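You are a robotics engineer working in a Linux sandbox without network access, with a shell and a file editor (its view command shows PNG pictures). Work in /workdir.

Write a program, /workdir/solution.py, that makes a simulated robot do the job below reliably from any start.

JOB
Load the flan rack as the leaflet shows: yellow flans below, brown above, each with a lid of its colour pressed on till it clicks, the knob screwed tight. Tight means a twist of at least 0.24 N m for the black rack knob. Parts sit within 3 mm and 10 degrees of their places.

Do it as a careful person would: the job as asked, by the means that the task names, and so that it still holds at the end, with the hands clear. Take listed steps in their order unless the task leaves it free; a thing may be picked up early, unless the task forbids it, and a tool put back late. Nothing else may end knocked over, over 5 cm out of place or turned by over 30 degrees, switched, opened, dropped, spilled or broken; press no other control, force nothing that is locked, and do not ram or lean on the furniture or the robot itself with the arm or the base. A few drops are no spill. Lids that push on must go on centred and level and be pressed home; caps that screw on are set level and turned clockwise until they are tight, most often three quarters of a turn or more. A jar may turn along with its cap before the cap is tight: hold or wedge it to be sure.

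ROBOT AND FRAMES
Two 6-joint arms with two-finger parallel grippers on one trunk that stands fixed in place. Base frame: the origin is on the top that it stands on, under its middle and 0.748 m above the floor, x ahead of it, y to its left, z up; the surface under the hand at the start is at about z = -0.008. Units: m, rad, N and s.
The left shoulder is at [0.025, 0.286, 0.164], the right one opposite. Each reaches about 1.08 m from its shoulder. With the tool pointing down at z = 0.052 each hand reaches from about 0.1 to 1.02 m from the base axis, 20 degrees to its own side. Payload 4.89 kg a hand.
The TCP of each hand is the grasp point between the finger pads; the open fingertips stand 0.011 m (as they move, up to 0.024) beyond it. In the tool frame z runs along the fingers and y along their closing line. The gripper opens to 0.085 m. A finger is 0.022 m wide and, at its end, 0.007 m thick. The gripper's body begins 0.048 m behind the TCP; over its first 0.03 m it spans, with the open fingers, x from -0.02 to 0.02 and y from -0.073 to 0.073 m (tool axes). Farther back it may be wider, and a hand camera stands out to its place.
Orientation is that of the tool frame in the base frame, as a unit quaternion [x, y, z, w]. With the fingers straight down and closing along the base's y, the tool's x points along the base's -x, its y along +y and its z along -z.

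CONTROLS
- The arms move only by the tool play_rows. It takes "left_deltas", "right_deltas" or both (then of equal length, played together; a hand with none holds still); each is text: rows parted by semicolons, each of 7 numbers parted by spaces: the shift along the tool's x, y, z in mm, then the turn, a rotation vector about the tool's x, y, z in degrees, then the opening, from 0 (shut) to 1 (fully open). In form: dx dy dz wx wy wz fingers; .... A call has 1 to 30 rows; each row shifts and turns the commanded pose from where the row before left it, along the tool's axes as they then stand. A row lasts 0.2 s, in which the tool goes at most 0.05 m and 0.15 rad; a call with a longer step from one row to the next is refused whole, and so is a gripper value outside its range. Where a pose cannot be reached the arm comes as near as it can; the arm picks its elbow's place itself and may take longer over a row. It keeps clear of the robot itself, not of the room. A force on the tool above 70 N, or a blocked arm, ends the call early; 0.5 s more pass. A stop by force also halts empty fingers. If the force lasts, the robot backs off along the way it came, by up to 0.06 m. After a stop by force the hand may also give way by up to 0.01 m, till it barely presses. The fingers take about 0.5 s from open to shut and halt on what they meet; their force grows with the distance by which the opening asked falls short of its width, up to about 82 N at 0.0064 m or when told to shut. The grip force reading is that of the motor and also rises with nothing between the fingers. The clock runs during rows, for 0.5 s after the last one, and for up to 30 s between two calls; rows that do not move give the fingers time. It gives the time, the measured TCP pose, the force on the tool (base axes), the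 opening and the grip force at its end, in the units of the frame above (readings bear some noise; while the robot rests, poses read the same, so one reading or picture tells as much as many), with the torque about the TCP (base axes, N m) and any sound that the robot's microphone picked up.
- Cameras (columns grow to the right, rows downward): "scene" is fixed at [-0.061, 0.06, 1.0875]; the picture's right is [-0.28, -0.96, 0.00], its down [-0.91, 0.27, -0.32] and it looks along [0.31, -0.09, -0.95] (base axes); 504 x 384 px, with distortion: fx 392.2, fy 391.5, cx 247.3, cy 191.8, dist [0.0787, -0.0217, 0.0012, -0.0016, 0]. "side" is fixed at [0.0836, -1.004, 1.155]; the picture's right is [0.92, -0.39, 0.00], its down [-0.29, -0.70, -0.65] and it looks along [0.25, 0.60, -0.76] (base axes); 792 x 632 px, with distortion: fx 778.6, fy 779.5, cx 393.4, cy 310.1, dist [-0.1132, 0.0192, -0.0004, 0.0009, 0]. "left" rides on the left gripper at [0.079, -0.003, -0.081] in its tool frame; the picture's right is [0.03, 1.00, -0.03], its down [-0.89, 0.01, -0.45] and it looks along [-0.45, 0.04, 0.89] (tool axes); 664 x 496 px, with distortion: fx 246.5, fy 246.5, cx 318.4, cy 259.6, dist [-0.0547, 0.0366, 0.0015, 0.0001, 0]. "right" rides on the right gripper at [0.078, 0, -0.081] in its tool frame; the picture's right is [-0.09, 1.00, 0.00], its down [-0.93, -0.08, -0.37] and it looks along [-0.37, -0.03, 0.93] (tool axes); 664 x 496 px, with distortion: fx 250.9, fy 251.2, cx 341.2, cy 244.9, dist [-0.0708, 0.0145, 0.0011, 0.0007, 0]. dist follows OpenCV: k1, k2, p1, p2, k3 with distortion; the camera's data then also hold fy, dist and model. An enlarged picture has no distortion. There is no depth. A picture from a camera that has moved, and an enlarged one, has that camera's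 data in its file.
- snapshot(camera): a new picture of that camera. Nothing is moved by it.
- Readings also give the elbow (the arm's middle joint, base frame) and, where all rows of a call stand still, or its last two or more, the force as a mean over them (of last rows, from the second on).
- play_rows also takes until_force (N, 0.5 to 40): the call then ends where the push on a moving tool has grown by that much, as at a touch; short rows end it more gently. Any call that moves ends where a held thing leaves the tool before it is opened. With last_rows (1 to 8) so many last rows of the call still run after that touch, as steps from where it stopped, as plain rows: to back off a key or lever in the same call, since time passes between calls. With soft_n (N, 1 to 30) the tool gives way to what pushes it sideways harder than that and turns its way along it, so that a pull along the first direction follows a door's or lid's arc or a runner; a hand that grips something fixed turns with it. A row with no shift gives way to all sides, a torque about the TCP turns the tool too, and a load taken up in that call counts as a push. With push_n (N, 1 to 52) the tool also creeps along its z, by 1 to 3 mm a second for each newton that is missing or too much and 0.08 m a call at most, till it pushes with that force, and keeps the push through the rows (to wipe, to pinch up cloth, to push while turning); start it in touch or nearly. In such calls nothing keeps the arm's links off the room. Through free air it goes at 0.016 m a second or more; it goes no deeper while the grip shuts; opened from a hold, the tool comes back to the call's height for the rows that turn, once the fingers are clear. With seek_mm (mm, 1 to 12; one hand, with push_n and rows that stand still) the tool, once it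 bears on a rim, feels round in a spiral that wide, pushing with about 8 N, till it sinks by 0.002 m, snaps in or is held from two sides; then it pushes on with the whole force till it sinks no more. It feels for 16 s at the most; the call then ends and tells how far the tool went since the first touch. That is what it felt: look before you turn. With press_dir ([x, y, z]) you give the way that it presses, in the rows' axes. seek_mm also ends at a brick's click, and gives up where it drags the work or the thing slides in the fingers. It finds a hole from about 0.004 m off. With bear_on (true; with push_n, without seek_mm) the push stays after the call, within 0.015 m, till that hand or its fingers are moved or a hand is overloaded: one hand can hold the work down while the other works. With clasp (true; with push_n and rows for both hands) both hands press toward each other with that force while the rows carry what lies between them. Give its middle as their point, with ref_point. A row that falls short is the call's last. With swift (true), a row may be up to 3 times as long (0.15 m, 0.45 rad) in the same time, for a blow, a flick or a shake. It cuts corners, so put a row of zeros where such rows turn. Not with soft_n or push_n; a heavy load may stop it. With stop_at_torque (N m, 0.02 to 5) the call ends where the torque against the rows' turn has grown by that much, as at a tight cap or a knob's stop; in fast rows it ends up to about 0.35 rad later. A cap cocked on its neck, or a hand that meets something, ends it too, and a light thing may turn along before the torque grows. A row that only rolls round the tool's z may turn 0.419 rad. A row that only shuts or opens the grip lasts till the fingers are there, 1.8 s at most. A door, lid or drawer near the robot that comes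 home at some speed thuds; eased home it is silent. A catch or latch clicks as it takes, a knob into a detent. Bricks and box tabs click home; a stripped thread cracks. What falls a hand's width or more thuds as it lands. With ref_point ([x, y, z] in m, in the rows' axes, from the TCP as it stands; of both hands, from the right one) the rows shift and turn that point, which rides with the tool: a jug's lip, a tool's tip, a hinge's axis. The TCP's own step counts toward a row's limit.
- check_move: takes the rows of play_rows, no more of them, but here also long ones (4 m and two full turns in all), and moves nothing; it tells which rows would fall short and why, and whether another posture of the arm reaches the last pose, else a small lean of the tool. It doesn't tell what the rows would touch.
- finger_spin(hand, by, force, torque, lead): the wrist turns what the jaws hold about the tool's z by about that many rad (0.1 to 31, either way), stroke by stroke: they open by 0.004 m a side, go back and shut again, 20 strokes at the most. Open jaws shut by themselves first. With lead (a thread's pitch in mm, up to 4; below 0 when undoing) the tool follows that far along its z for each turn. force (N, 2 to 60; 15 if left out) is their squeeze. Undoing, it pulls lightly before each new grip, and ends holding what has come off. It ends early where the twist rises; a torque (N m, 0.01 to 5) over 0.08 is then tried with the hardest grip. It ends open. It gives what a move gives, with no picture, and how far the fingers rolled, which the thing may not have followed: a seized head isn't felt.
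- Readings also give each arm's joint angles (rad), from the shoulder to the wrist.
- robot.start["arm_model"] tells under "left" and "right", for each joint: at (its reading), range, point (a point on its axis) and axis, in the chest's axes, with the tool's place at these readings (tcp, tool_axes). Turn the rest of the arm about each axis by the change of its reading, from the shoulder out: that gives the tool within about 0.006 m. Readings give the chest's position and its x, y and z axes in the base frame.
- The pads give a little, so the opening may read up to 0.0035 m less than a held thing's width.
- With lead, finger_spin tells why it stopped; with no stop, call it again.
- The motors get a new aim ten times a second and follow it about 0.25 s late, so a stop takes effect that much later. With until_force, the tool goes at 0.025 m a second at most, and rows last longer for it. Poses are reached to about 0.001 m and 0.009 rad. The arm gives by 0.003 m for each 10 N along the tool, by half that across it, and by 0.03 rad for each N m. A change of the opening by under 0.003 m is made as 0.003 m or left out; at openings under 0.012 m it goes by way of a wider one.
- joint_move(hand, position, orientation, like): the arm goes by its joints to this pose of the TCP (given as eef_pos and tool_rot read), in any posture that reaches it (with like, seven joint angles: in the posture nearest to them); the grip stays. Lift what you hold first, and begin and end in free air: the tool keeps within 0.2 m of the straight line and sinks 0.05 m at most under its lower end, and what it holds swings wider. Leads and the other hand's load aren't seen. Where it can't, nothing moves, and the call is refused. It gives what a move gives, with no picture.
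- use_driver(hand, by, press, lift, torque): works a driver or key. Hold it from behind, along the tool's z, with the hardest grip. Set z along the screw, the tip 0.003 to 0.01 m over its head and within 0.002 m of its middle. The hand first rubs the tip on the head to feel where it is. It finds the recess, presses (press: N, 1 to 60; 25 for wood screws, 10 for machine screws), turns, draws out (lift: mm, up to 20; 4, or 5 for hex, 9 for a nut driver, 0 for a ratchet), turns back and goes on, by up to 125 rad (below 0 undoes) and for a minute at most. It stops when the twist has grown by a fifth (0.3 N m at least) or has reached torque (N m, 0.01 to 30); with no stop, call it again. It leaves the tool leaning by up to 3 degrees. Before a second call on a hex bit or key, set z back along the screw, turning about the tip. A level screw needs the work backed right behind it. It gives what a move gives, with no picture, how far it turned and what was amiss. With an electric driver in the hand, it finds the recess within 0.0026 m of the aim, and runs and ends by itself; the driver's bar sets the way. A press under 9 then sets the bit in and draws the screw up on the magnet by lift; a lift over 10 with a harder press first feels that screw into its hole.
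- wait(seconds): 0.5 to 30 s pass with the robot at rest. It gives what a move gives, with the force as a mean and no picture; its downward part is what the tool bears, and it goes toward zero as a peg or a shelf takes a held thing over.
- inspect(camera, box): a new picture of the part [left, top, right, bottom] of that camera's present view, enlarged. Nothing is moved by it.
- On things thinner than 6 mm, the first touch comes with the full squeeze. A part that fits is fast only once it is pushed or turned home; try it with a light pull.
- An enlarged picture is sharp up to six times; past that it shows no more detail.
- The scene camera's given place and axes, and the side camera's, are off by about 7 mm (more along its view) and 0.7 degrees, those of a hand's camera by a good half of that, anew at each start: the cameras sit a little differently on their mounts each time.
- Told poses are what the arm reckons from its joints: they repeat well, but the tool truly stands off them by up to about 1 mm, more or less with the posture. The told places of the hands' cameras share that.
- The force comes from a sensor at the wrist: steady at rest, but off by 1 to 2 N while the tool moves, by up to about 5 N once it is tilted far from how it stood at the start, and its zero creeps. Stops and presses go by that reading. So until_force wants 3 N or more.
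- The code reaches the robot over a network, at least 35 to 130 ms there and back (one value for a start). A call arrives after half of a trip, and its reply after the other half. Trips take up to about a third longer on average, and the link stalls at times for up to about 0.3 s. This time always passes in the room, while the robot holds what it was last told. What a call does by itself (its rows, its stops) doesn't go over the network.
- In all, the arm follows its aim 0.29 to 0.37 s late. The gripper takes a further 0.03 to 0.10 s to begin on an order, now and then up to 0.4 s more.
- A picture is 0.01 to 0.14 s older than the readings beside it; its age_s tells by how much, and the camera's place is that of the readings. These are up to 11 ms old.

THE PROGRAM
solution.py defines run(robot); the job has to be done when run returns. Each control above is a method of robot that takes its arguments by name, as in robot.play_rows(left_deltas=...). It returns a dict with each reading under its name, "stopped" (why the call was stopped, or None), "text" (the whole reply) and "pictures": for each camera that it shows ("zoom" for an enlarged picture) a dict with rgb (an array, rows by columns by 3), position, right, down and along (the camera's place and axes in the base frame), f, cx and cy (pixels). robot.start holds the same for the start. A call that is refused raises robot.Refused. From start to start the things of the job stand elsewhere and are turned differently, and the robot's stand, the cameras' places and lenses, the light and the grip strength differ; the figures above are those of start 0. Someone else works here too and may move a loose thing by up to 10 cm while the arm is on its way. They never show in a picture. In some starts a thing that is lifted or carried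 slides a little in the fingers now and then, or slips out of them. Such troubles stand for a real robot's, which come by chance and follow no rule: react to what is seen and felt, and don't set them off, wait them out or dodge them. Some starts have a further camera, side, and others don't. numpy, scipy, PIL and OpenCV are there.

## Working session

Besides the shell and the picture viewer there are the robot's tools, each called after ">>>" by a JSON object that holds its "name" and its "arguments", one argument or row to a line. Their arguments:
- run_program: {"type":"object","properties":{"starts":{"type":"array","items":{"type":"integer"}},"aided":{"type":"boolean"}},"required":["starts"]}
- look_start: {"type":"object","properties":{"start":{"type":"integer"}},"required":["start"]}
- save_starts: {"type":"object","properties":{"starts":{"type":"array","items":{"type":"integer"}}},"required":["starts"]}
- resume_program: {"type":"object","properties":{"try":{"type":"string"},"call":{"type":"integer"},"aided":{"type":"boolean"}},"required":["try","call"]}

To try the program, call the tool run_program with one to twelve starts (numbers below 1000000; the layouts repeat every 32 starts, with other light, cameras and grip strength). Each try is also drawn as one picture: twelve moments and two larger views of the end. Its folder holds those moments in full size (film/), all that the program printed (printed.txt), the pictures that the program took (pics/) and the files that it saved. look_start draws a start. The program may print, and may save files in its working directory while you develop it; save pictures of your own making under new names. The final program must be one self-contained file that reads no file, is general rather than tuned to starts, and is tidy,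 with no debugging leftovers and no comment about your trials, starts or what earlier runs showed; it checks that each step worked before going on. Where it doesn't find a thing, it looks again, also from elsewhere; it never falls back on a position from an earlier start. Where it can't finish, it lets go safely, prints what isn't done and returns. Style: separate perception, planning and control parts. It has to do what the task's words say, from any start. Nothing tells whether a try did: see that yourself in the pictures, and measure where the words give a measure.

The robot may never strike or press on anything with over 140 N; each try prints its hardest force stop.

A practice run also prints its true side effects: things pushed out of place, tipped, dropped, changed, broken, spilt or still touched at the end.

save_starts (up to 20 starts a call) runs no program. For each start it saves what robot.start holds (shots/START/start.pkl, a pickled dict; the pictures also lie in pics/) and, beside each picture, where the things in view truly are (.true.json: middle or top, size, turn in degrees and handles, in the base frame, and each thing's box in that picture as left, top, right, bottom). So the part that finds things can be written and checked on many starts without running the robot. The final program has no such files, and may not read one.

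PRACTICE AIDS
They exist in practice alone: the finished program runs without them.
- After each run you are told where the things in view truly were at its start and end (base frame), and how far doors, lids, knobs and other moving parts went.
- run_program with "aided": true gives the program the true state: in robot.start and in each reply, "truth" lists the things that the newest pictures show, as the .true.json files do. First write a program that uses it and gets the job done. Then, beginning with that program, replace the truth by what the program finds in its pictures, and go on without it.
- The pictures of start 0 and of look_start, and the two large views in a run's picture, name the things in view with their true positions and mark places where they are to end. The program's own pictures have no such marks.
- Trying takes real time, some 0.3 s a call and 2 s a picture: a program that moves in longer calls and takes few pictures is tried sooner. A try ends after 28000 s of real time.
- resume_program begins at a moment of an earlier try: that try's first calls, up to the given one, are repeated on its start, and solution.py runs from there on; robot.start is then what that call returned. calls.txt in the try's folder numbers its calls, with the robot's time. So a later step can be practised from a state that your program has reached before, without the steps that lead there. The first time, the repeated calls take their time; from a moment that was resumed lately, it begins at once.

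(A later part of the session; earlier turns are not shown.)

View /workdir/dev/m.png

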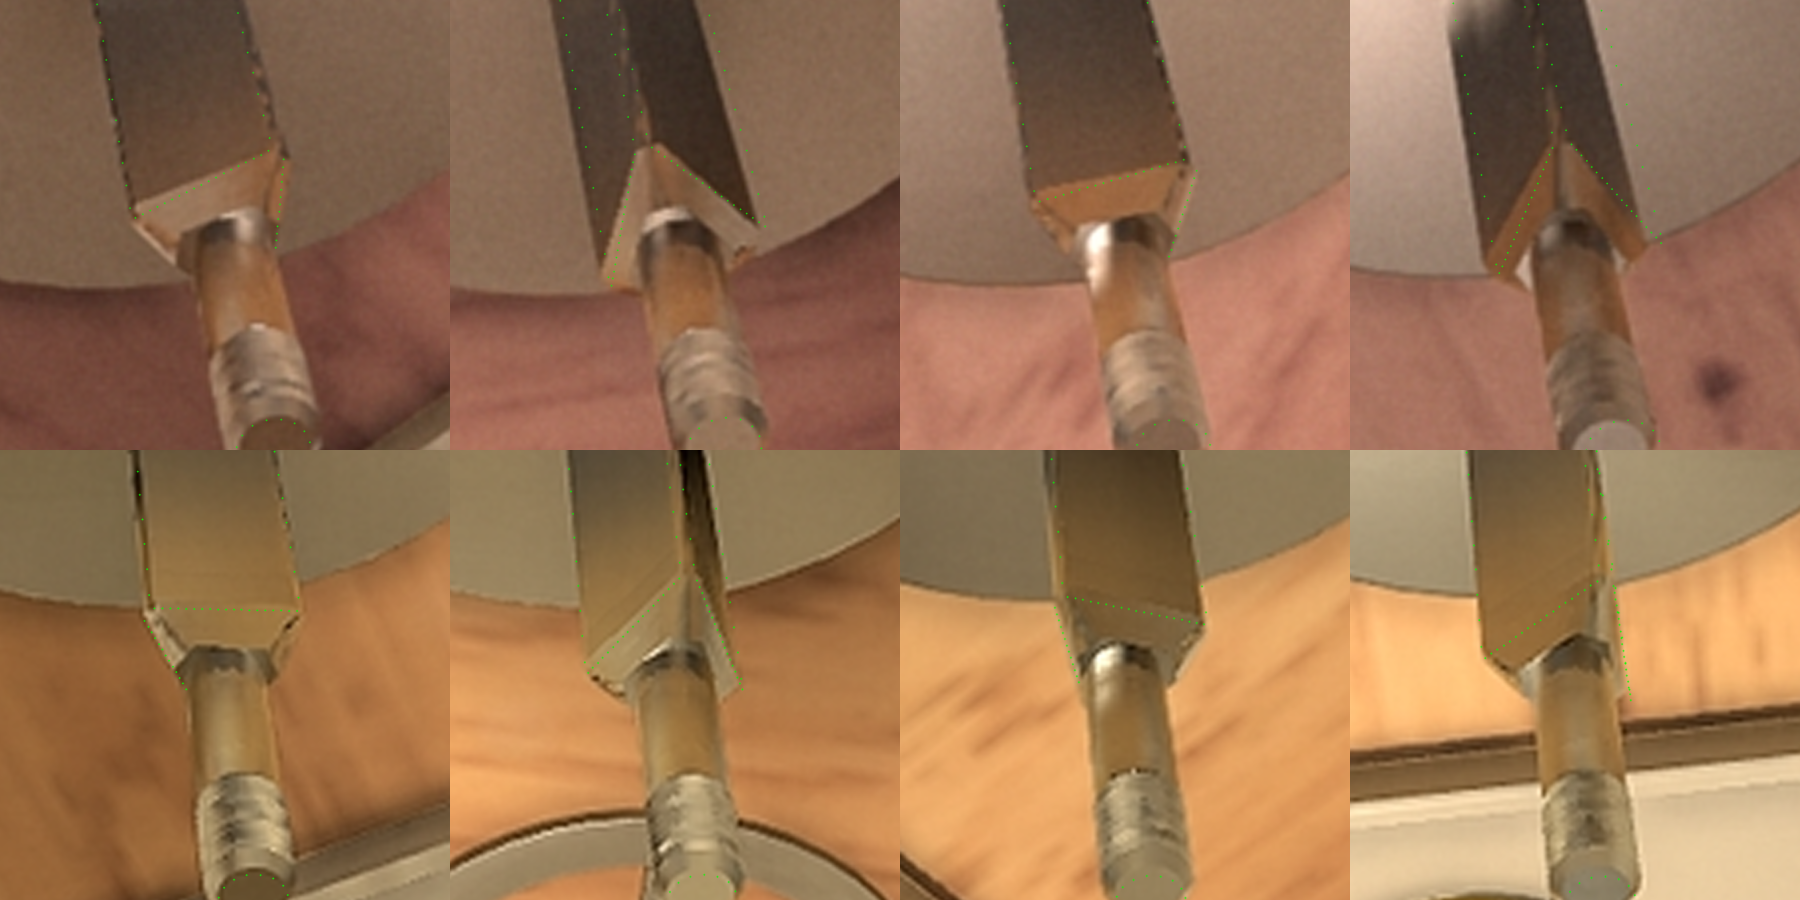

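```bash
cd /workdir && wc -l src/*.py && cat src/a_geometry.py src/b_perception.py
```

```text
  287 src/a_geometry.py
  534 src/b_perception.py
  289 src/c_planning.py
   89 src/d_control.py
  341 src/e_job.py
 1540 total
"""Loads the flan rack: two tiers of lidded flans, the spoked guard and the knob."""

from dataclasses import dataclass, replace
from functools import cached_property
from itertools import product

import cv2
import numpy as np
from scipy.ndimage import gaussian_filter1d
from scipy.optimize import least_squares
from scipy.spatial.transform import Rotation

MM = 1e-3
DEG = np.pi / 180
UP = np.array([0.0, 0.0, 1.0])
THIRDS = np.array([0, 120, 240]) * DEG


class Setback(Exception):
    """A step did not work out."""


# ======================================================================================
# Geometry: poses, and the shapes of the hand and of the things
# ======================================================================================

def turn(vector):
    return Rotation.from_rotvec(vector).as_matrix()


def turn_vector(matrix):
    return Rotation.from_matrix(matrix).as_rotvec()


def heading(angle):
    return np.stack([np.cos(angle), np.sin(angle), np.zeros_like(angle)], -1)


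def bearing(vector):
    return np.arctan2(vector[1], vector[0])


def unit(vectors):
    return vectors / np.maximum(np.linalg.norm(vectors, axis=-1, keepdims=True), 1e-12)


def wrap(angle, period=2 * np.pi):
    return (angle + period / 2) % period - period / 2


class Pose:
    """A position p and a rotation matrix R."""

    def __init__(self, p=(0, 0, 0), R=None):
        self.p = np.array(p, float)
        self.R = np.eye(3) if R is None else np.array(R, float)

    @staticmethod
    def upright(p, yaw=0.0):
        return Pose(p, turn(UP * yaw))

    def __matmul__(self, other):
        return Pose(self.p + self.R @ other.p, self.R @ other.R)

    def inverse(self):
        return Pose(-self.p @ self.R, self.R.T)

    def outward(self, points):
        return np.asarray(points) @ self.R.T + self.p

    def inward(self, points):
        return (np.asarray(points) - self.p) @ self.R

    def shifted(self, by):
        return Pose(self.p + by, self.R)

    def raised(self, by):
        return self.shifted(UP * by)

    def levelled(self, height):
        return Pose.upright([*self.p[:2], height], self.yaw)

    def drawn_back(self, by):
        return self.shifted(-self.R[:, 2] * by)

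    def turned(self, vector, about):
        R = turn(vector)
        return Pose(about + R @ (self.p - about), R @ self.R)

    def toward(self, other, share):
        return Pose(self.p + (other.p - self.p) * share, self.R @ turn(turn_vector(self.R.T @ other.R) * share))

    def gap(self, other):
        """Distance and angle to another pose."""
        return np.linalg.norm(other.p - self.p), np.linalg.norm(turn_vector(self.R.T @ other.R))

    def near(self, other, distance, angle):
        return bool(np.all(np.less(self.gap(other), (distance, angle))))

    @property
    def yaw(self):
        return np.arctan2(self.R[1, 0] - self.R[0, 1], self.R[0, 0] + self.R[1, 1])

    @property
    def lean(self):
        return np.arccos(np.clip(self.R[2, 2], -1, 1))


def between(start, goal, stride=45 * MM):
    """Poses on the straight way to the goal, a row apart."""
    distance, angle = start.gap(goal)
    count = max(1, int(np.ceil(max(distance / stride, angle / 0.14))))
    return [start.toward(goal, k / count) for k in range(1, count + 1)]


def hand_rotation(yaw, tilt=0.0):
    """Fingers down, the camera facing along yaw; a tilt leans the wrist that way."""
    return turn(UP * yaw) @ np.diag([-1.0, 1.0, -1.0]) @ turn([0, tilt, 0])


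FULL_OPENING = 85 * MM
PAD_HALF_WIDTH = 11 * MM


def tip_reach(opening):
    """How far the fingertips stand beyond the TCP."""
    return np.sqrt((57.15 * MM) ** 2 - (opening / 2 - 5 * MM) ** 2) - 32.4 * MM


def hand_boxes(opening, closing_to=None):
    """Low and high corners of boxes round the hand, in the tool frame: fingers, body, camera."""
    y, tip = opening / 2 / MM, tip_reach(opening) / MM
    closed = opening if closing_to is None else closing_to
    finger = [((-11, closed / 2 / MM, tip - 38), (11, y + 7, tip_reach(closed) / MM)),
              ((-11, y, tip - 46), (11, y + 14, tip - 6)),
              ((-20, y + 1, -85), (20, min(y + 36, 73), tip - 39))]
    mirrored = [((a[0], -b[1], a[2]), (b[0], -a[1], b[2])) for a, b in finger]
    body = [((-20, -73, -102), (20, 73, -48)), ((-38, -38, -200), (38, 38, -102)),
            ((-56, -19, -124), (-31, 19, -84)),
            ((38, -8, -130), (70, 8, -106)), ((60, -20, -118), (98, 20, -80))]
    return np.array(finger + mirrored + body) * MM


def corners(boxes):
    return np.where(np.array(list(product((False, True), repeat=3))), boxes[:, None, 1], boxes[:, None, 0])


ALL_ROUND, NEAR_SIDE, FAR_SIDE = 0, 1, -1


def circle(radius, z, side=ALL_ROUND, at=(0, 0, 0), spacing=2.0):
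    """Edge samples in mm: rows of point, tangent and the way the edge must face to be seen."""
    angle = np.linspace(0, 2 * np.pi, max(16, int(2 * np.pi * radius / spacing)), endpoint=False)
    out = heading(angle)
    return np.hstack([at + out * radius + UP * z, np.cross(UP, out), out * side])


def line(start, end, facing=(0, 0, 0), spacing=2.0):
    start, end = np.array(start, float), np.array(end, float)
    count = max(2, int(np.linalg.norm(end - start) / spacing))
    points = start + (np.arange(count)[:, None] + 0.5) / count * (end - start)
    return np.hstack([points, np.tile([*unit(end - start), *facing], (count, 1))])


def rectangle(length, width, z, corner):
    a, b = length / 2, width / 2
    return [edge for k in (-1, 1) for edge in (line((corner - a, k * b, z), (a - corner, k * b, z), spacing=4),
                                               line((k * a, corner - b, z), (k * a, b - corner, z), spacing=4))]


class Shape:
    """Visible edges and solid upright cylinders (x, y, radius, bottom, top), given in mm."""

    def __init__(self, edges, solids=(), period=0.0):
        rows = np.vstack(edges)
        self.points, self.tangents, self.facing = rows[:, :3] * MM, rows[:, 3:6], rows[:, 6:]
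        self.solids = np.array(solids, float).reshape(-1, 5) * MM
        self.period = period

    @cached_property
    def surface(self):
        """Points on the tops and sides of the solids."""
        return np.vstack([circle(r, z, at=(x, y, 0), spacing=4)[:, :3] * MM
                          for x, y, radius, bottom, top in self.solids / MM
                          for r, z in [*product([radius], np.arange(top, bottom, -8)),
                                       *product(np.arange(2, radius, 10), [top])]])


CUP_CIRCLE = 44.4
FOOT_TOP, TIER_SEAT, POST_SHOULDER, THREAD_START, POST_TOP = 11.3, 11.55, 113.7, 145.0, 148.6
CUP_FLOOR, CUP_RIM, TIER_HEIGHT = 3.9, 12.6, 54.0
FLAN_HEIGHT, LID_HEIGHT, LID_OVERLAP = 41.4, 11.5, 7.5
GUARD_HEIGHT, KNOB_HEIGHT = 17.3, 28.5
TRAY_FLOOR, TRAY_RIM = 6.0, 12.5
CUPS = heading(THIRDS) * CUP_CIRCLE


def post_edges():
    """The three-sided post, a flat toward each cup, and the end of its stud."""
    edges = [circle(2.9, POST_TOP - 0.3)]
    for out in heading(THIRDS):
        a, b = (out * 4.65 + np.cross(UP, out) * k * 6.8 for k in (-1, 1))
        edges.append(line(a + UP * POST_SHOULDER, b + UP * POST_SHOULDER, out + UP * 0.3, 0.7))
        edges += [line(c + UP * (FOOT_TOP + 4), c + UP * POST_SHOULDER, out, 4.0) for c in (a, b)]
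    return edges


def spoke_edges():
    return [line(out * 15 + side + UP * 3, out * 39 + side + UP * 3)
            for out in heading(np.arange(6) * 60 * DEG) for side in (np.cross(UP, out) * k * 2.5 for k in (-1, 1))]


SHAPES = {
    "foot": Shape([circle(66.2, FOOT_TOP), circle(67.3, 4.9, NEAR_SIDE)], [(0, 0, 67, 5.3, FOOT_TOP)]),
    "post": Shape(post_edges(), [(0, 0, 7, FOOT_TOP, POST_SHOULDER), (0, 0, 3.8, POST_SHOULDER, POST_TOP)],
                  120 * DEG),
    "tier": Shape([circle(12.0, TIER_HEIGHT - 0.4, spacing=1.0)]
                  + [edge for at in CUPS for edge in (
                      circle(7.6, CUP_FLOOR, at=at, spacing=1.0), circle(21.8, CUP_FLOOR, FAR_SIDE, at),
                      circle(25.55, CUP_RIM, at=at), circle(26.45, CUP_RIM - 0.9, at=at))],
                  [(0, 0, 12, 0, TIER_HEIGHT)] + [(x, y, 26.4, 0, CUP_RIM) for x, y, _ in CUPS], 120 * DEG),
    "flan": Shape([circle(24.2, FLAN_HEIGHT, spacing=1.0), circle(24.7, FLAN_HEIGHT - 0.3, FAR_SIDE),
                   circle(23.9, FLAN_HEIGHT - 3.9, FAR_SIDE, spacing=1.0), circle(20.7, 0.5, NEAR_SIDE, spacing=1.5)],
                  [(0, 0, 21, 0, 16), (0, 0, 23, 16, 32), (0, 0, 25, 32, FLAN_HEIGHT)]),
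    "lid": Shape([circle(27.0, LID_HEIGHT - 1, FAR_SIDE, spacing=1.0), circle(27.15, 0.5, NEAR_SIDE, spacing=1.0),
                  circle(22.9, LID_HEIGHT), circle(22.1, LID_HEIGHT - 1.5, FAR_SIDE)],
                 [(0, 0, 27.7, 0, LID_HEIGHT)]),
    "guard": Shape([circle(49.6, 2.8), circle(40.4, 2.8), circle(12.0, GUARD_HEIGHT, spacing=1.0),
                    circle(4.35, GUARD_HEIGHT, spacing=0.5)] + spoke_edges(),
                   [(0, 0, 12, 0, GUARD_HEIGHT), (0, 0, 50, 0, 3)], 60 * DEG),
    "knob": Shape([circle(16.45, KNOB_HEIGHT - 1.4, FAR_SIDE, spacing=1.0), circle(16.5, 17, NEAR_SIDE, spacing=1.0),
                   circle(11.0, 0.2, NEAR_SIDE)],
                  [(0, 0, 11, 0, 17), (0, 0, 16.9, 17, KNOB_HEIGHT)]),
    "tray": Shape(rectangle(290, 192, TRAY_RIM, 15), period=np.pi),
    "basket": Shape(rectangle(262, 177, 52, 30), period=np.pi),
    "leaflet": Shape([line((0, -210, 0), (0, 210, 0), spacing=4),
                      *(line((0, y, 0), (114, y, 200), spacing=4) for y in (-210, 210))], period=np.pi),
}


@dataclass(eq=False)
class Thing:
    """A thing in the room; its pose is that of the middle of its underside."""
    kind: str
    pose: Pose
    scale: float = 1.0
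    colour: str = ""
    score: float = 0.0
    fastened: bool = False

    @property
    def shape(self):
        return SHAPES[self.kind]

    @property
    def solids(self):
        return self.shape.solids * self.scale

    @property
    def height(self):
        return self.solids[:, 4].max()

    @property
    def radius(self):
        return (np.hypot(*self.solids[:, :2].T) + self.solids[:, 2]).max()

    @property
    def top(self):
        return self.pose.outward(UP * self.height)

    def at(self, pose):
        return replace(self, pose=pose)

    def surface(self):
        return self.pose.outward(self.shape.surface * self.scale)

    def distances(self, points):
        """From each point to the nearest of its solids."""
        local = self.pose.inward(points)[:, None]
        x, y, radius, bottom, top = self.solids.T
        across = np.hypot(local[..., 0] - x, local[..., 1] - y) - radius
        along = np.maximum(bottom - local[..., 2], local[..., 2] - top)
        return np.hypot(np.maximum(across, 0), np.maximum(along, 0)).min(1)

    def __str__(self):
        return f"{self.colour} {self.kind}".strip()


# ======================================================================================
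# Perception: camera views, calibration, and matching the shapes' edges to pictures
# ======================================================================================

def sample(image, pixels):
    pixels = np.asarray(pixels, np.float32)
    values = cv2.remap(image, pixels.reshape(len(pixels), -1, 2), None, cv2.INTER_LINEAR,
                       borderMode=cv2.BORDER_REPLICATE)
    return values.reshape(*pixels.shape[:-1], -1)


class View:
    """A picture and the camera that took it; a hand camera also knows its own hand."""

    def __init__(self, picture, mount_error=Pose(), hand=None, opening=FULL_OPENING):
        axes = np.column_stack([picture["right"], picture["down"], picture["along"]])
        self.told = Pose(picture["position"], Rotation.from_matrix(axes).as_matrix())
        self.picture, self.camera = picture, self.told @ mount_error
        self.rgb = np.ascontiguousarray(picture["rgb"], np.uint8)
        self.size = np.array(self.rgb.shape[1::-1])
        self.focal = np.array([picture["f"], picture.get("fy", picture["f"])])
        self.middle = np.array([picture["cx"], picture["cy"]]) - 0.5
        self.distortion = np.array(picture.get("dist", np.zeros(5)))[:4]
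        self.hand, self.opening = hand, opening
        self.tones = cv2.GaussianBlur(np.log(self.rgb.astype(np.float32) + 20), (0, 0), 0.8)

    def remounted(self, mount_error):
        return View(self.picture, mount_error, self.hand, self.opening)

    def project(self, points):
        local = self.camera.inward(points)
        depth = np.maximum(local[..., 2], 1 * MM)
        x, y = local[..., 0] / depth, local[..., 1] / depth
        k1, k2, p1, p2 = self.distortion
        r2 = x * x + y * y
        radial = 1 + k1 * r2 + k2 * r2 * r2
        bent = np.stack([x * radial + 2 * p1 * x * y + p2 * (r2 + 2 * x * x),
                         y * radial + 2 * p2 * x * y + p1 * (r2 + 2 * y * y)], -1)
        return np.where((r2 < 2)[..., None], bent * self.focal + self.middle, -1e3)

    @cached_property
    def clear(self):
        """The part of the picture that the hand does not cover."""
        mask = np.zeros(self.rgb.shape[:2], np.uint8)
        mask[3:-3, 3:-3] = 255
        if self.hand is not None:
            for box in corners(hand_boxes(self.opening)[:7] + [[-1 * MM], [1 * MM]]):
                local = self.camera.inward(self.hand.outward(box))
                flat = local[:, :2] / np.maximum(local[:, 2:], 1 * MM)
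                r2 = np.minimum((flat ** 2).sum(1, keepdims=True), 1)
                pixels = flat * (1 + self.distortion[0] * r2) * self.focal + self.middle
                cv2.fillConvexPoly(mask, cv2.convexHull(pixels.astype(np.int32)), 0)
        return mask

    def sees(self, points, owner=None, others=()):
        """Which points lie in the picture, hidden neither by the hand nor by the given things."""
        seen = sample(self.clear, self.project(points))[..., 0] > 128
        for thing in [*others, owner] if owner else others:
            seen &= ~hidden_by(thing, points, self.camera.p, thing is owner)
        return seen


def hidden_by(thing, points, eye, own):
    """Which points the thing's solids hide from the eye; a solid does not hide its own edges."""
    start = thing.pose.inward(points)
    ray = thing.pose.inward(eye) - start
    hidden = np.zeros(len(points), bool)
    for x, y, radius, bottom, top in thing.solids:
        offset = start[:, :2] - (x, y)
        rise = np.maximum(ray[:, 2], 1e-6)
        enter, leave = np.maximum((bottom - start[:, 2]) / rise, 0), np.minimum((top - start[:, 2]) / rise, 1)
        nearest = -(offset * ray[:, :2]).sum(1) / np.maximum((ray[:, :2] ** 2).sum(1), 1e-12)
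        miss = np.linalg.norm(offset + np.clip(nearest, enter, leave)[:, None] * ray[:, :2], axis=1)
        on_it = (np.linalg.norm(offset, axis=1) < radius + 1.5 * MM) & (start[:, 2] > bottom - 0.5 * MM)
< truncated lines 370-552 >
...ess it clearly leans."""
    guesses = []
    for level in levels:
        guess = thing.at(thing.pose.levelled(level))
        match, = scan(views, thing.kind, guess.pose.p, thing.radius + 10 * MM, 1 * MM, thing.scale)
        twist = wrap(match.pose.yaw - guess.pose.yaw, thing.shape.period) if thing.shape.period else 0.0
        guesses += [guess, thing.at(Pose.upright(match.pose.p, guess.pose.yaw + twist))]
    flat = best(fit([guess], views, slack(1.5, 1, 0, 3), others, 1.5 * MM)[0] for guess in guesses)
    leaning = best(fit([guess], views, slack(4, 4, 8, 3), others, 3 * MM)[0] for guess in (thing, flat))
    if leaning.pose.lean > 3.5 * DEG and leaning.score > flat.score + 0.1:
        return leaning
    rise = min(levels - flat.pose.p[2], key=abs)
    sight = np.mean([unit(view.camera.p - flat.top) for view in views], 0)
    flat = flat.at(flat.pose.shifted(sight / sight[2] * rise))
    return fit([flat], views, slack(1.5, 0, 0, 3, 0.01), others, 1 * MM)[0]


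def locate_held(thing, view, others):
    """The thing in the hand; it has slid in the fingers only if that matches clearly better."""
    still, = fit([thing], [view], slack(0.8, 0.1, 0.5, 1), others, 1 * MM)
    guesses = [thing.at(thing.pose.shifted(view.hand.R[:, 2] * slide * MM)) for slide in (0, -4, 4, 8)]
    slid = best(fit([guess], [view], slack(3, 3, 5, 3), others, 2.5 * MM)[0] for guess in guesses)
    return slid if slid.score > still.score + 0.05 else still


def colour_of(thing, views):
    """Yellow or brown, by how much greener than blue its top is against the brightest parts of the pictures."""
    points = thing.top + circle(17, -3, spacing=4)[:, :3] * MM
    tints = []
    for view in views:
        seen = view.sees(points) & (unit(view.camera.p - points)[:, 2] > 0.6)
        if seen.mean() > 0.5:
            white = np.percentile(view.rgb[::4, ::4], 95, axis=(0, 1))
            _, green, blue = (sample(view.rgb, view.project(points[seen])) / white).T
            tints.append(np.median(green - blue))
    if not tints:
        return "unknown"
    return "yellow" if np.median(tints) > 0.22 else "brown"


def rim_outline(views, guess):
    """The pose of a tray or basket, and half its length and width."""
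    half = guess.shape.points.max(0)
    grid = ground_grid(guess.pose.p + UP * half[2], 0.21, 1 * MM)
    directions = edge_directions(views, grid, 1 * MM, contrast=0.15)

    def side(yaw, k):
        angle = yaw + k * np.pi / 2
        offsets = half[k % 2] + np.arange(-20, 21) * MM
        along = heading(angle + np.pi / 2) * np.linspace(-0.7, 0.7, 40)[:, None] * half[1 - k % 2]
        points = guess.pose.p + heading(angle) * offsets[:, None, None] + along
        strength = (sample(directions, (points - grid[0, 0])[..., :2] / MM) @ heading(2 * angle)[:2]).mean(1)
        return strength.max(), offsets[strength.argmax()]

    yaw = max(guess.pose.yaw + np.arange(-5, 5.1, 0.5) * DEG, key=lambda yaw: sum(side(yaw, k)[0] for k in range(4)))
    ahead, behind = np.reshape([side(yaw, k)[1] for k in range(4)], (2, 2))
    return Pose.upright(guess.pose.p, yaw) @ Pose([*(ahead - behind) / 2, 0]), (ahead + behind) / 2


def rim_points(pose, half, rings):
    """Points round a rim; each ring is set in by some mm and lies at some height in mm."""
    edges = [edge for inset, z in rings for edge in rectangle(*2 * (half / MM - inset), z, 0)]
    return pose.outward(np.vstack(edges)[:, :3] * MM)


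class Scene:
    """What is known of the table: the rack with all that is on it, the loose parts and the fixtures."""

    PARTS = {"guard": 1, "tier": 2, "flan": 6, "lid": 6, "knob": 1}
    HALF_SIZE = (0.38, 0.62)
    # Seen from the leaflet's front edge: the back wall, the door on the right and the dresser on the left.
    WALLS = [((0.165, 0, 0), 0), ((0.19, -0.46, 0), -62), ((0, 0.8, 0), 90)]
    LEAST_SCORE = 0.38

    def __init__(self):
        self.table, self.fixtures = 0.0, np.zeros((0, 3))
        self.rack, self.loose, self.trays, self.walls = [], [], [], []

    @property
    def middle(self):
        return np.array([0.38, 0.0, self.table])

    @property
    def foot(self):
        return self.rack[0]

    @property
    def post(self):
        return self.rack[1]

    @property
    def scale(self):
        return self.foot.scale

    def besides(self, *things):
        return [thing for thing in self.rack + self.loose if thing not in things]

    def on_rack(self, kind, colour=None):
        return [thing for thing in self.rack if thing.kind == kind and colour in (None, thing.colour)]

    def from_post(self, point):
        return np.linalg.norm((point - self.foot.pose.p)[:2])

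    def inside_rim(self, point):
        """How far a point lies inside the rim of a tray."""
        return max((np.min(half - np.abs(pose.inward(point)[:2])) for pose, half in self.trays), default=0)

    def ground(self, point):
        """The place under a point, on a tray's floor or on the table."""
        return np.array([*point[:2], self.table + (self.inside_rim(point) > 0) * TRAY_FLOOR * MM])

    def levels(self, thing):
        """The heights at which the thing may stand flat: as it is on other things, else on table, tray or rim."""
        point = thing.pose.p
        if point[2] - self.table > (9 if self.from_post(point) < self.foot.radius else 16) * MM:
            return point[2:]
        if len(self.trays) == 2 and abs(self.inside_rim(point)) > 20 * MM:
            return self.ground(point)[2:]
        return self.table + np.array([0, TRAY_FLOOR, TRAY_RIM - 0.7]) * MM

    def open_seats(self, kind):
        """The poses on the rack that wait for a part of this kind."""
        tiers, size = self.on_rack("tier"), self.scale * MM
        if kind == "flan":
            seats = [tiers[-1].pose @ Pose(cup * size) for cup in CUPS + UP * CUP_FLOOR]
        elif kind == "lid":
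            seats = [flan.pose.raised((FLAN_HEIGHT - LID_OVERLAP) * size) for flan in self.on_rack("flan")]
        else:
            height = THREAD_START if kind == "knob" else TIER_SEAT + len(tiers) * TIER_HEIGHT
            seats = [self.foot.pose @ Pose.upright(UP * height * size, 30 * DEG * (kind == "guard"))]
        return [seat for seat in seats if all(seat.gap(thing.pose)[0] > 0.02 for thing in self.on_rack(kind))]

    def adopt(self, thing):
        """Counts a loose thing to the rack if it sits in an open seat; the knob may be any way down its thread."""
        for seat in self.open_seats(thing.kind):
            off = seat.inverse() @ thing.pose
            twist = wrap(off.yaw, thing.shape.period) if thing.shape.period else 0.0
            if (np.hypot(*off.p[:2]) < 3.5 * MM and off.lean < 7 * DEG and abs(twist) < 7 * DEG
                    and (-12 if thing.kind == "knob" else -5) * MM < off.p[2] < 5 * MM):
                play = off.p * {"flan": (1, 1, 0), "lid": (1, 1, 0), "knob": UP}.get(thing.kind, 0)
                thing.pose = seat @ Pose.upright(play, off.yaw)
                self.loose.remove(thing)
                self.rack.append(thing)
                return True
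        return False

    # ---- keeping up with things from close by

    def follow(self, thing, view, others=(), earlier=()):
        """Updates the thing's pose from a new view, and from earlier ones too if it has not moved since."""
        others = [*self.besides(thing), *others]
        found = locate(replace(thing, scale=self.scale), self.levels(thing), [view], others)
        if found.score < self.LEAST_SCORE:
            raise Setback(f"the {thing} is not where it was")
        if earlier and found.pose.lean > DEG and found.pose.near(thing.pose, 4 * MM, 5 * DEG):
            found, = fit([found], [*earlier, view], slack(2, 2, 3, 2, 0.005), others, 1 * MM)
        thing.pose, thing.scale = found.pose, found.scale

    def follow_rack(self, views, others=()):
        moved = fit(self.rack, views, slack(2, 0, 0, 2 if self.on_rack("tier") else 0.3), others, 2.5 * MM)
        if moved[0].score < 0.3:
            raise Setback("the rack is not where it was")
        self.move_rack(moved[0].pose)

    def rack_at(self, pose):
        foot = self.foot.pose
        return [thing.at(thing.pose.turned(UP * (pose.yaw - foot.yaw), foot.p).shifted(pose.p - foot.p))
                for thing in self.rack]

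    def move_rack(self, pose):
        for thing, moved in zip(self.rack, self.rack_at(pose)):
            thing.pose = moved.pose

    def follow_flan(self, flan, view, others):
        """Finds where a flan sits within the play of its cup."""
        flan.pose = fit([flan], [view], slack(0.7, 0), [*self.besides(flan), *others], 1.5 * MM)[0].pose

    def follow_knob(self, knob, view):
        """Finds how far down its thread the knob is."""
        guesses = [knob.at(self.foot.pose.raised((THREAD_START - depth) * self.scale * MM)) for depth in range(0, 12, 2)]
        found = best(fit([guess], [view], slack(0.3, 1, scale=0.005), blur=1 * MM)[0] for guess in guesses)
        if found.score < self.LEAST_SCORE:
            self.rack.remove(knob)
            raise Setback("the knob is not on its thread")
        knob.pose = found.pose

    def check_around(self, point, view):
        """Makes sure that the loose parts in plain sight round a point have stayed in their places."""
        for thing in self.loose:
            others = self.besides(thing)
            if np.linalg.norm(thing.pose.p - point) < 0.2 and view.sees(thing.surface(), None, others).mean() > 0.8:
                if fit([thing], [view], slack(2, 2, 3, 2), others)[0].score < 0.3:
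                    raise Setback(f"the {thing} is not where it was")

    # ---- finding everything anew

    def find_rack(self, views):
        """Finds the rack roughly, from views of the whole table."""
        if not self.on_rack("tier"):
            guess = scan(views, "foot", self.middle, self.HALF_SIZE, 2 * MM)
            foot, = fit(guess, views, slack(4, 0, scale=0.03), blur=3 * MM)
            self.rack = [foot, replace(foot, kind="post")]
        else:
            freedom = slack(3, 0, 0, 5)
            foot = fit(self.rack, views, freedom, blur=3 * MM)[0]
            if foot.score < self.LEAST_SCORE + 0.1:
                places = scan(views, "foot", foot.pose.p, 0.2, 2 * MM, self.scale, 2)
                poses = [Pose.upright(place.pose.p, yaw * DEG) for place, yaw in product(places, range(0, 360, 12))]
                foot = best([foot, *(fit(self.rack_at(pose), views, freedom, blur=3 * MM)[0] for pose in poses)])
        if foot.score < self.LEAST_SCORE:
            raise Setback("the rack is not in sight")
        self.move_rack(foot.pose)

    def measure_rack(self, views):
        """Finds the rack exactly; while it is bare, which way the post's flats face and the size of the set."""
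        if self.on_rack("tier"):
            self.follow_rack(views)
            return
        freedom = slack(1.5, 0.5, 0, 20, 0.01)
        trials = [fit(self.rack_at(Pose.upright(self.foot.pose.p, yaw)), views, freedom, blur=1 * MM)
                  for yaw in np.arange(0, 120, 20) * DEG]
        self.rack = fit(max(trials, key=lambda things: things[0].score), views, freedom, blur=0.5 * MM)
        self.move_rack(self.foot.pose.levelled(self.table))

    def find_fixtures(self, views):
        """Finds the leaflet's stand, which tells where the walls are, the basket with its heap, and the trays."""
        leaflet, = scan(views, "leaflet", self.middle + [0.17, 0, 0], (0.2, 0.45), 4 * MM)
        front = Pose.upright(leaflet.pose.p, wrap(leaflet.pose.yaw, np.pi))
        stand = best(fit([leaflet.at(front @ Pose([0, y * MM, 0]))], views, slack(8, 0, 0, 2), blur=3 * MM)[0]
                     for y in (-16, 0, 16)).pose
        basket, = scan(views, "basket", stand.outward([-0.115, 0.505, 0]), (0.24, 0.2), 4 * MM)
        trays = [tray for tray in scan(views, "tray", self.middle, self.HALF_SIZE, 4 * MM, count=3)
                 if tray.score > 0.3 and tray.pose.gap(basket.pose)[0] > 0.12]
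        self.trays = [rim_outline(views, tray) for tray in trays[:2]]
        points = [rim_points(*tray, [(0, TRAY_RIM), (4, TRAY_RIM), (7, TRAY_FLOOR + 1)]) for tray in self.trays]
        points.append(rim_points(*rim_outline(views, basket), [(3, 35), (0, 56), (25, 75), (50, 90), (75, 90)]))
        face = [line((0.57 * z, -216, z), (0.57 * z, 216, z), spacing=15) for z in range(0, 275, 15)]
        sides = [line((0.57 * z, y, z), (160, y, z), spacing=8) for z in range(0, 275, 8) for y in (-216, 216)]
        wall_box = [line((125, -400, z), (125, 30, z), spacing=15) for z in range(580, 750, 20)]
        self.fixtures = np.vstack([*points, stand.outward(np.vstack(face + sides + wall_box)[:, :3] * MM)])
        self.walls = [stand @ Pose.upright(place, facing * DEG) for place, facing in self.WALLS]

    def find_in_seats(self, views, kind, colour):
        """Looks whether a part already lies in an open seat, maybe askew; a bare flan looks half like a lid."""
        for seat in self.open_seats(kind):
            thing = locate(Thing(kind, seat, self.scale, colour), seat.p[2:], views, self.rack)
            if thing.score > (0.52 if kind == "lid" else self.LEAST_SCORE):
                self.loose.append(thing)
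                self.adopt(thing)

    def missing(self, kind):
        return self.PARTS[kind] - sum(thing.kind == kind for thing in self.besides())

    def find_parts(self, views):
        """Looks for all parts that are missing; flans and lids look alike, so the better match goes first."""
        for kinds, level, step in ((["guard"], 0, 1.8), (["tier"], 0, 1.8), (["flan", "lid"], 5, 1.8), (["knob"], 0, 1.4)):
            guesses = [guess for kind in kinds if self.missing(kind)
                       for guess in scan(views, kind, self.middle + UP * level * MM, self.HALF_SIZE, step * MM, self.scale, 16)]
            for guess in sorted(guesses, key=lambda guess: -guess.score):
                if self.missing(guess.kind) and guess.score > 0.35 and self.is_vacant(guess.pose.p):
                    self.examine(guess, [view for view in views if unit(view.camera.p - guess.pose.p)[2] > 0.5])

    def is_vacant(self, point):
        column = point + UP * np.arange(4)[:, None] * 5 * MM
        return (all(wall.inward(point)[0] < -0.03 for wall in self.walls)
                and all(thing.distances(column).min() > 5 * MM for thing in self.besides()))

    def examine(self, guess, views):
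        """Takes a guess among the loose parts if its edges bear it out."""
        guess = guess.at(Pose(self.ground(guess.pose.p), guess.pose.R))
        flat, = fit([guess], views, slack(3, 0, 0, 5), self.rack, 3 * MM)
        free, = fit([guess], views, slack(4, 5, 8, 5), self.rack, 3 * MM)
        thing = free if free.score > flat.score + 0.08 and free.pose.p[2] > self.table - 2 * MM else flat
        if thing.kind in ("flan", "lid"):
            thing.colour = colour_of(thing, views)
        if thing.score > self.LEAST_SCORE:
            self.loose.append(thing)
```

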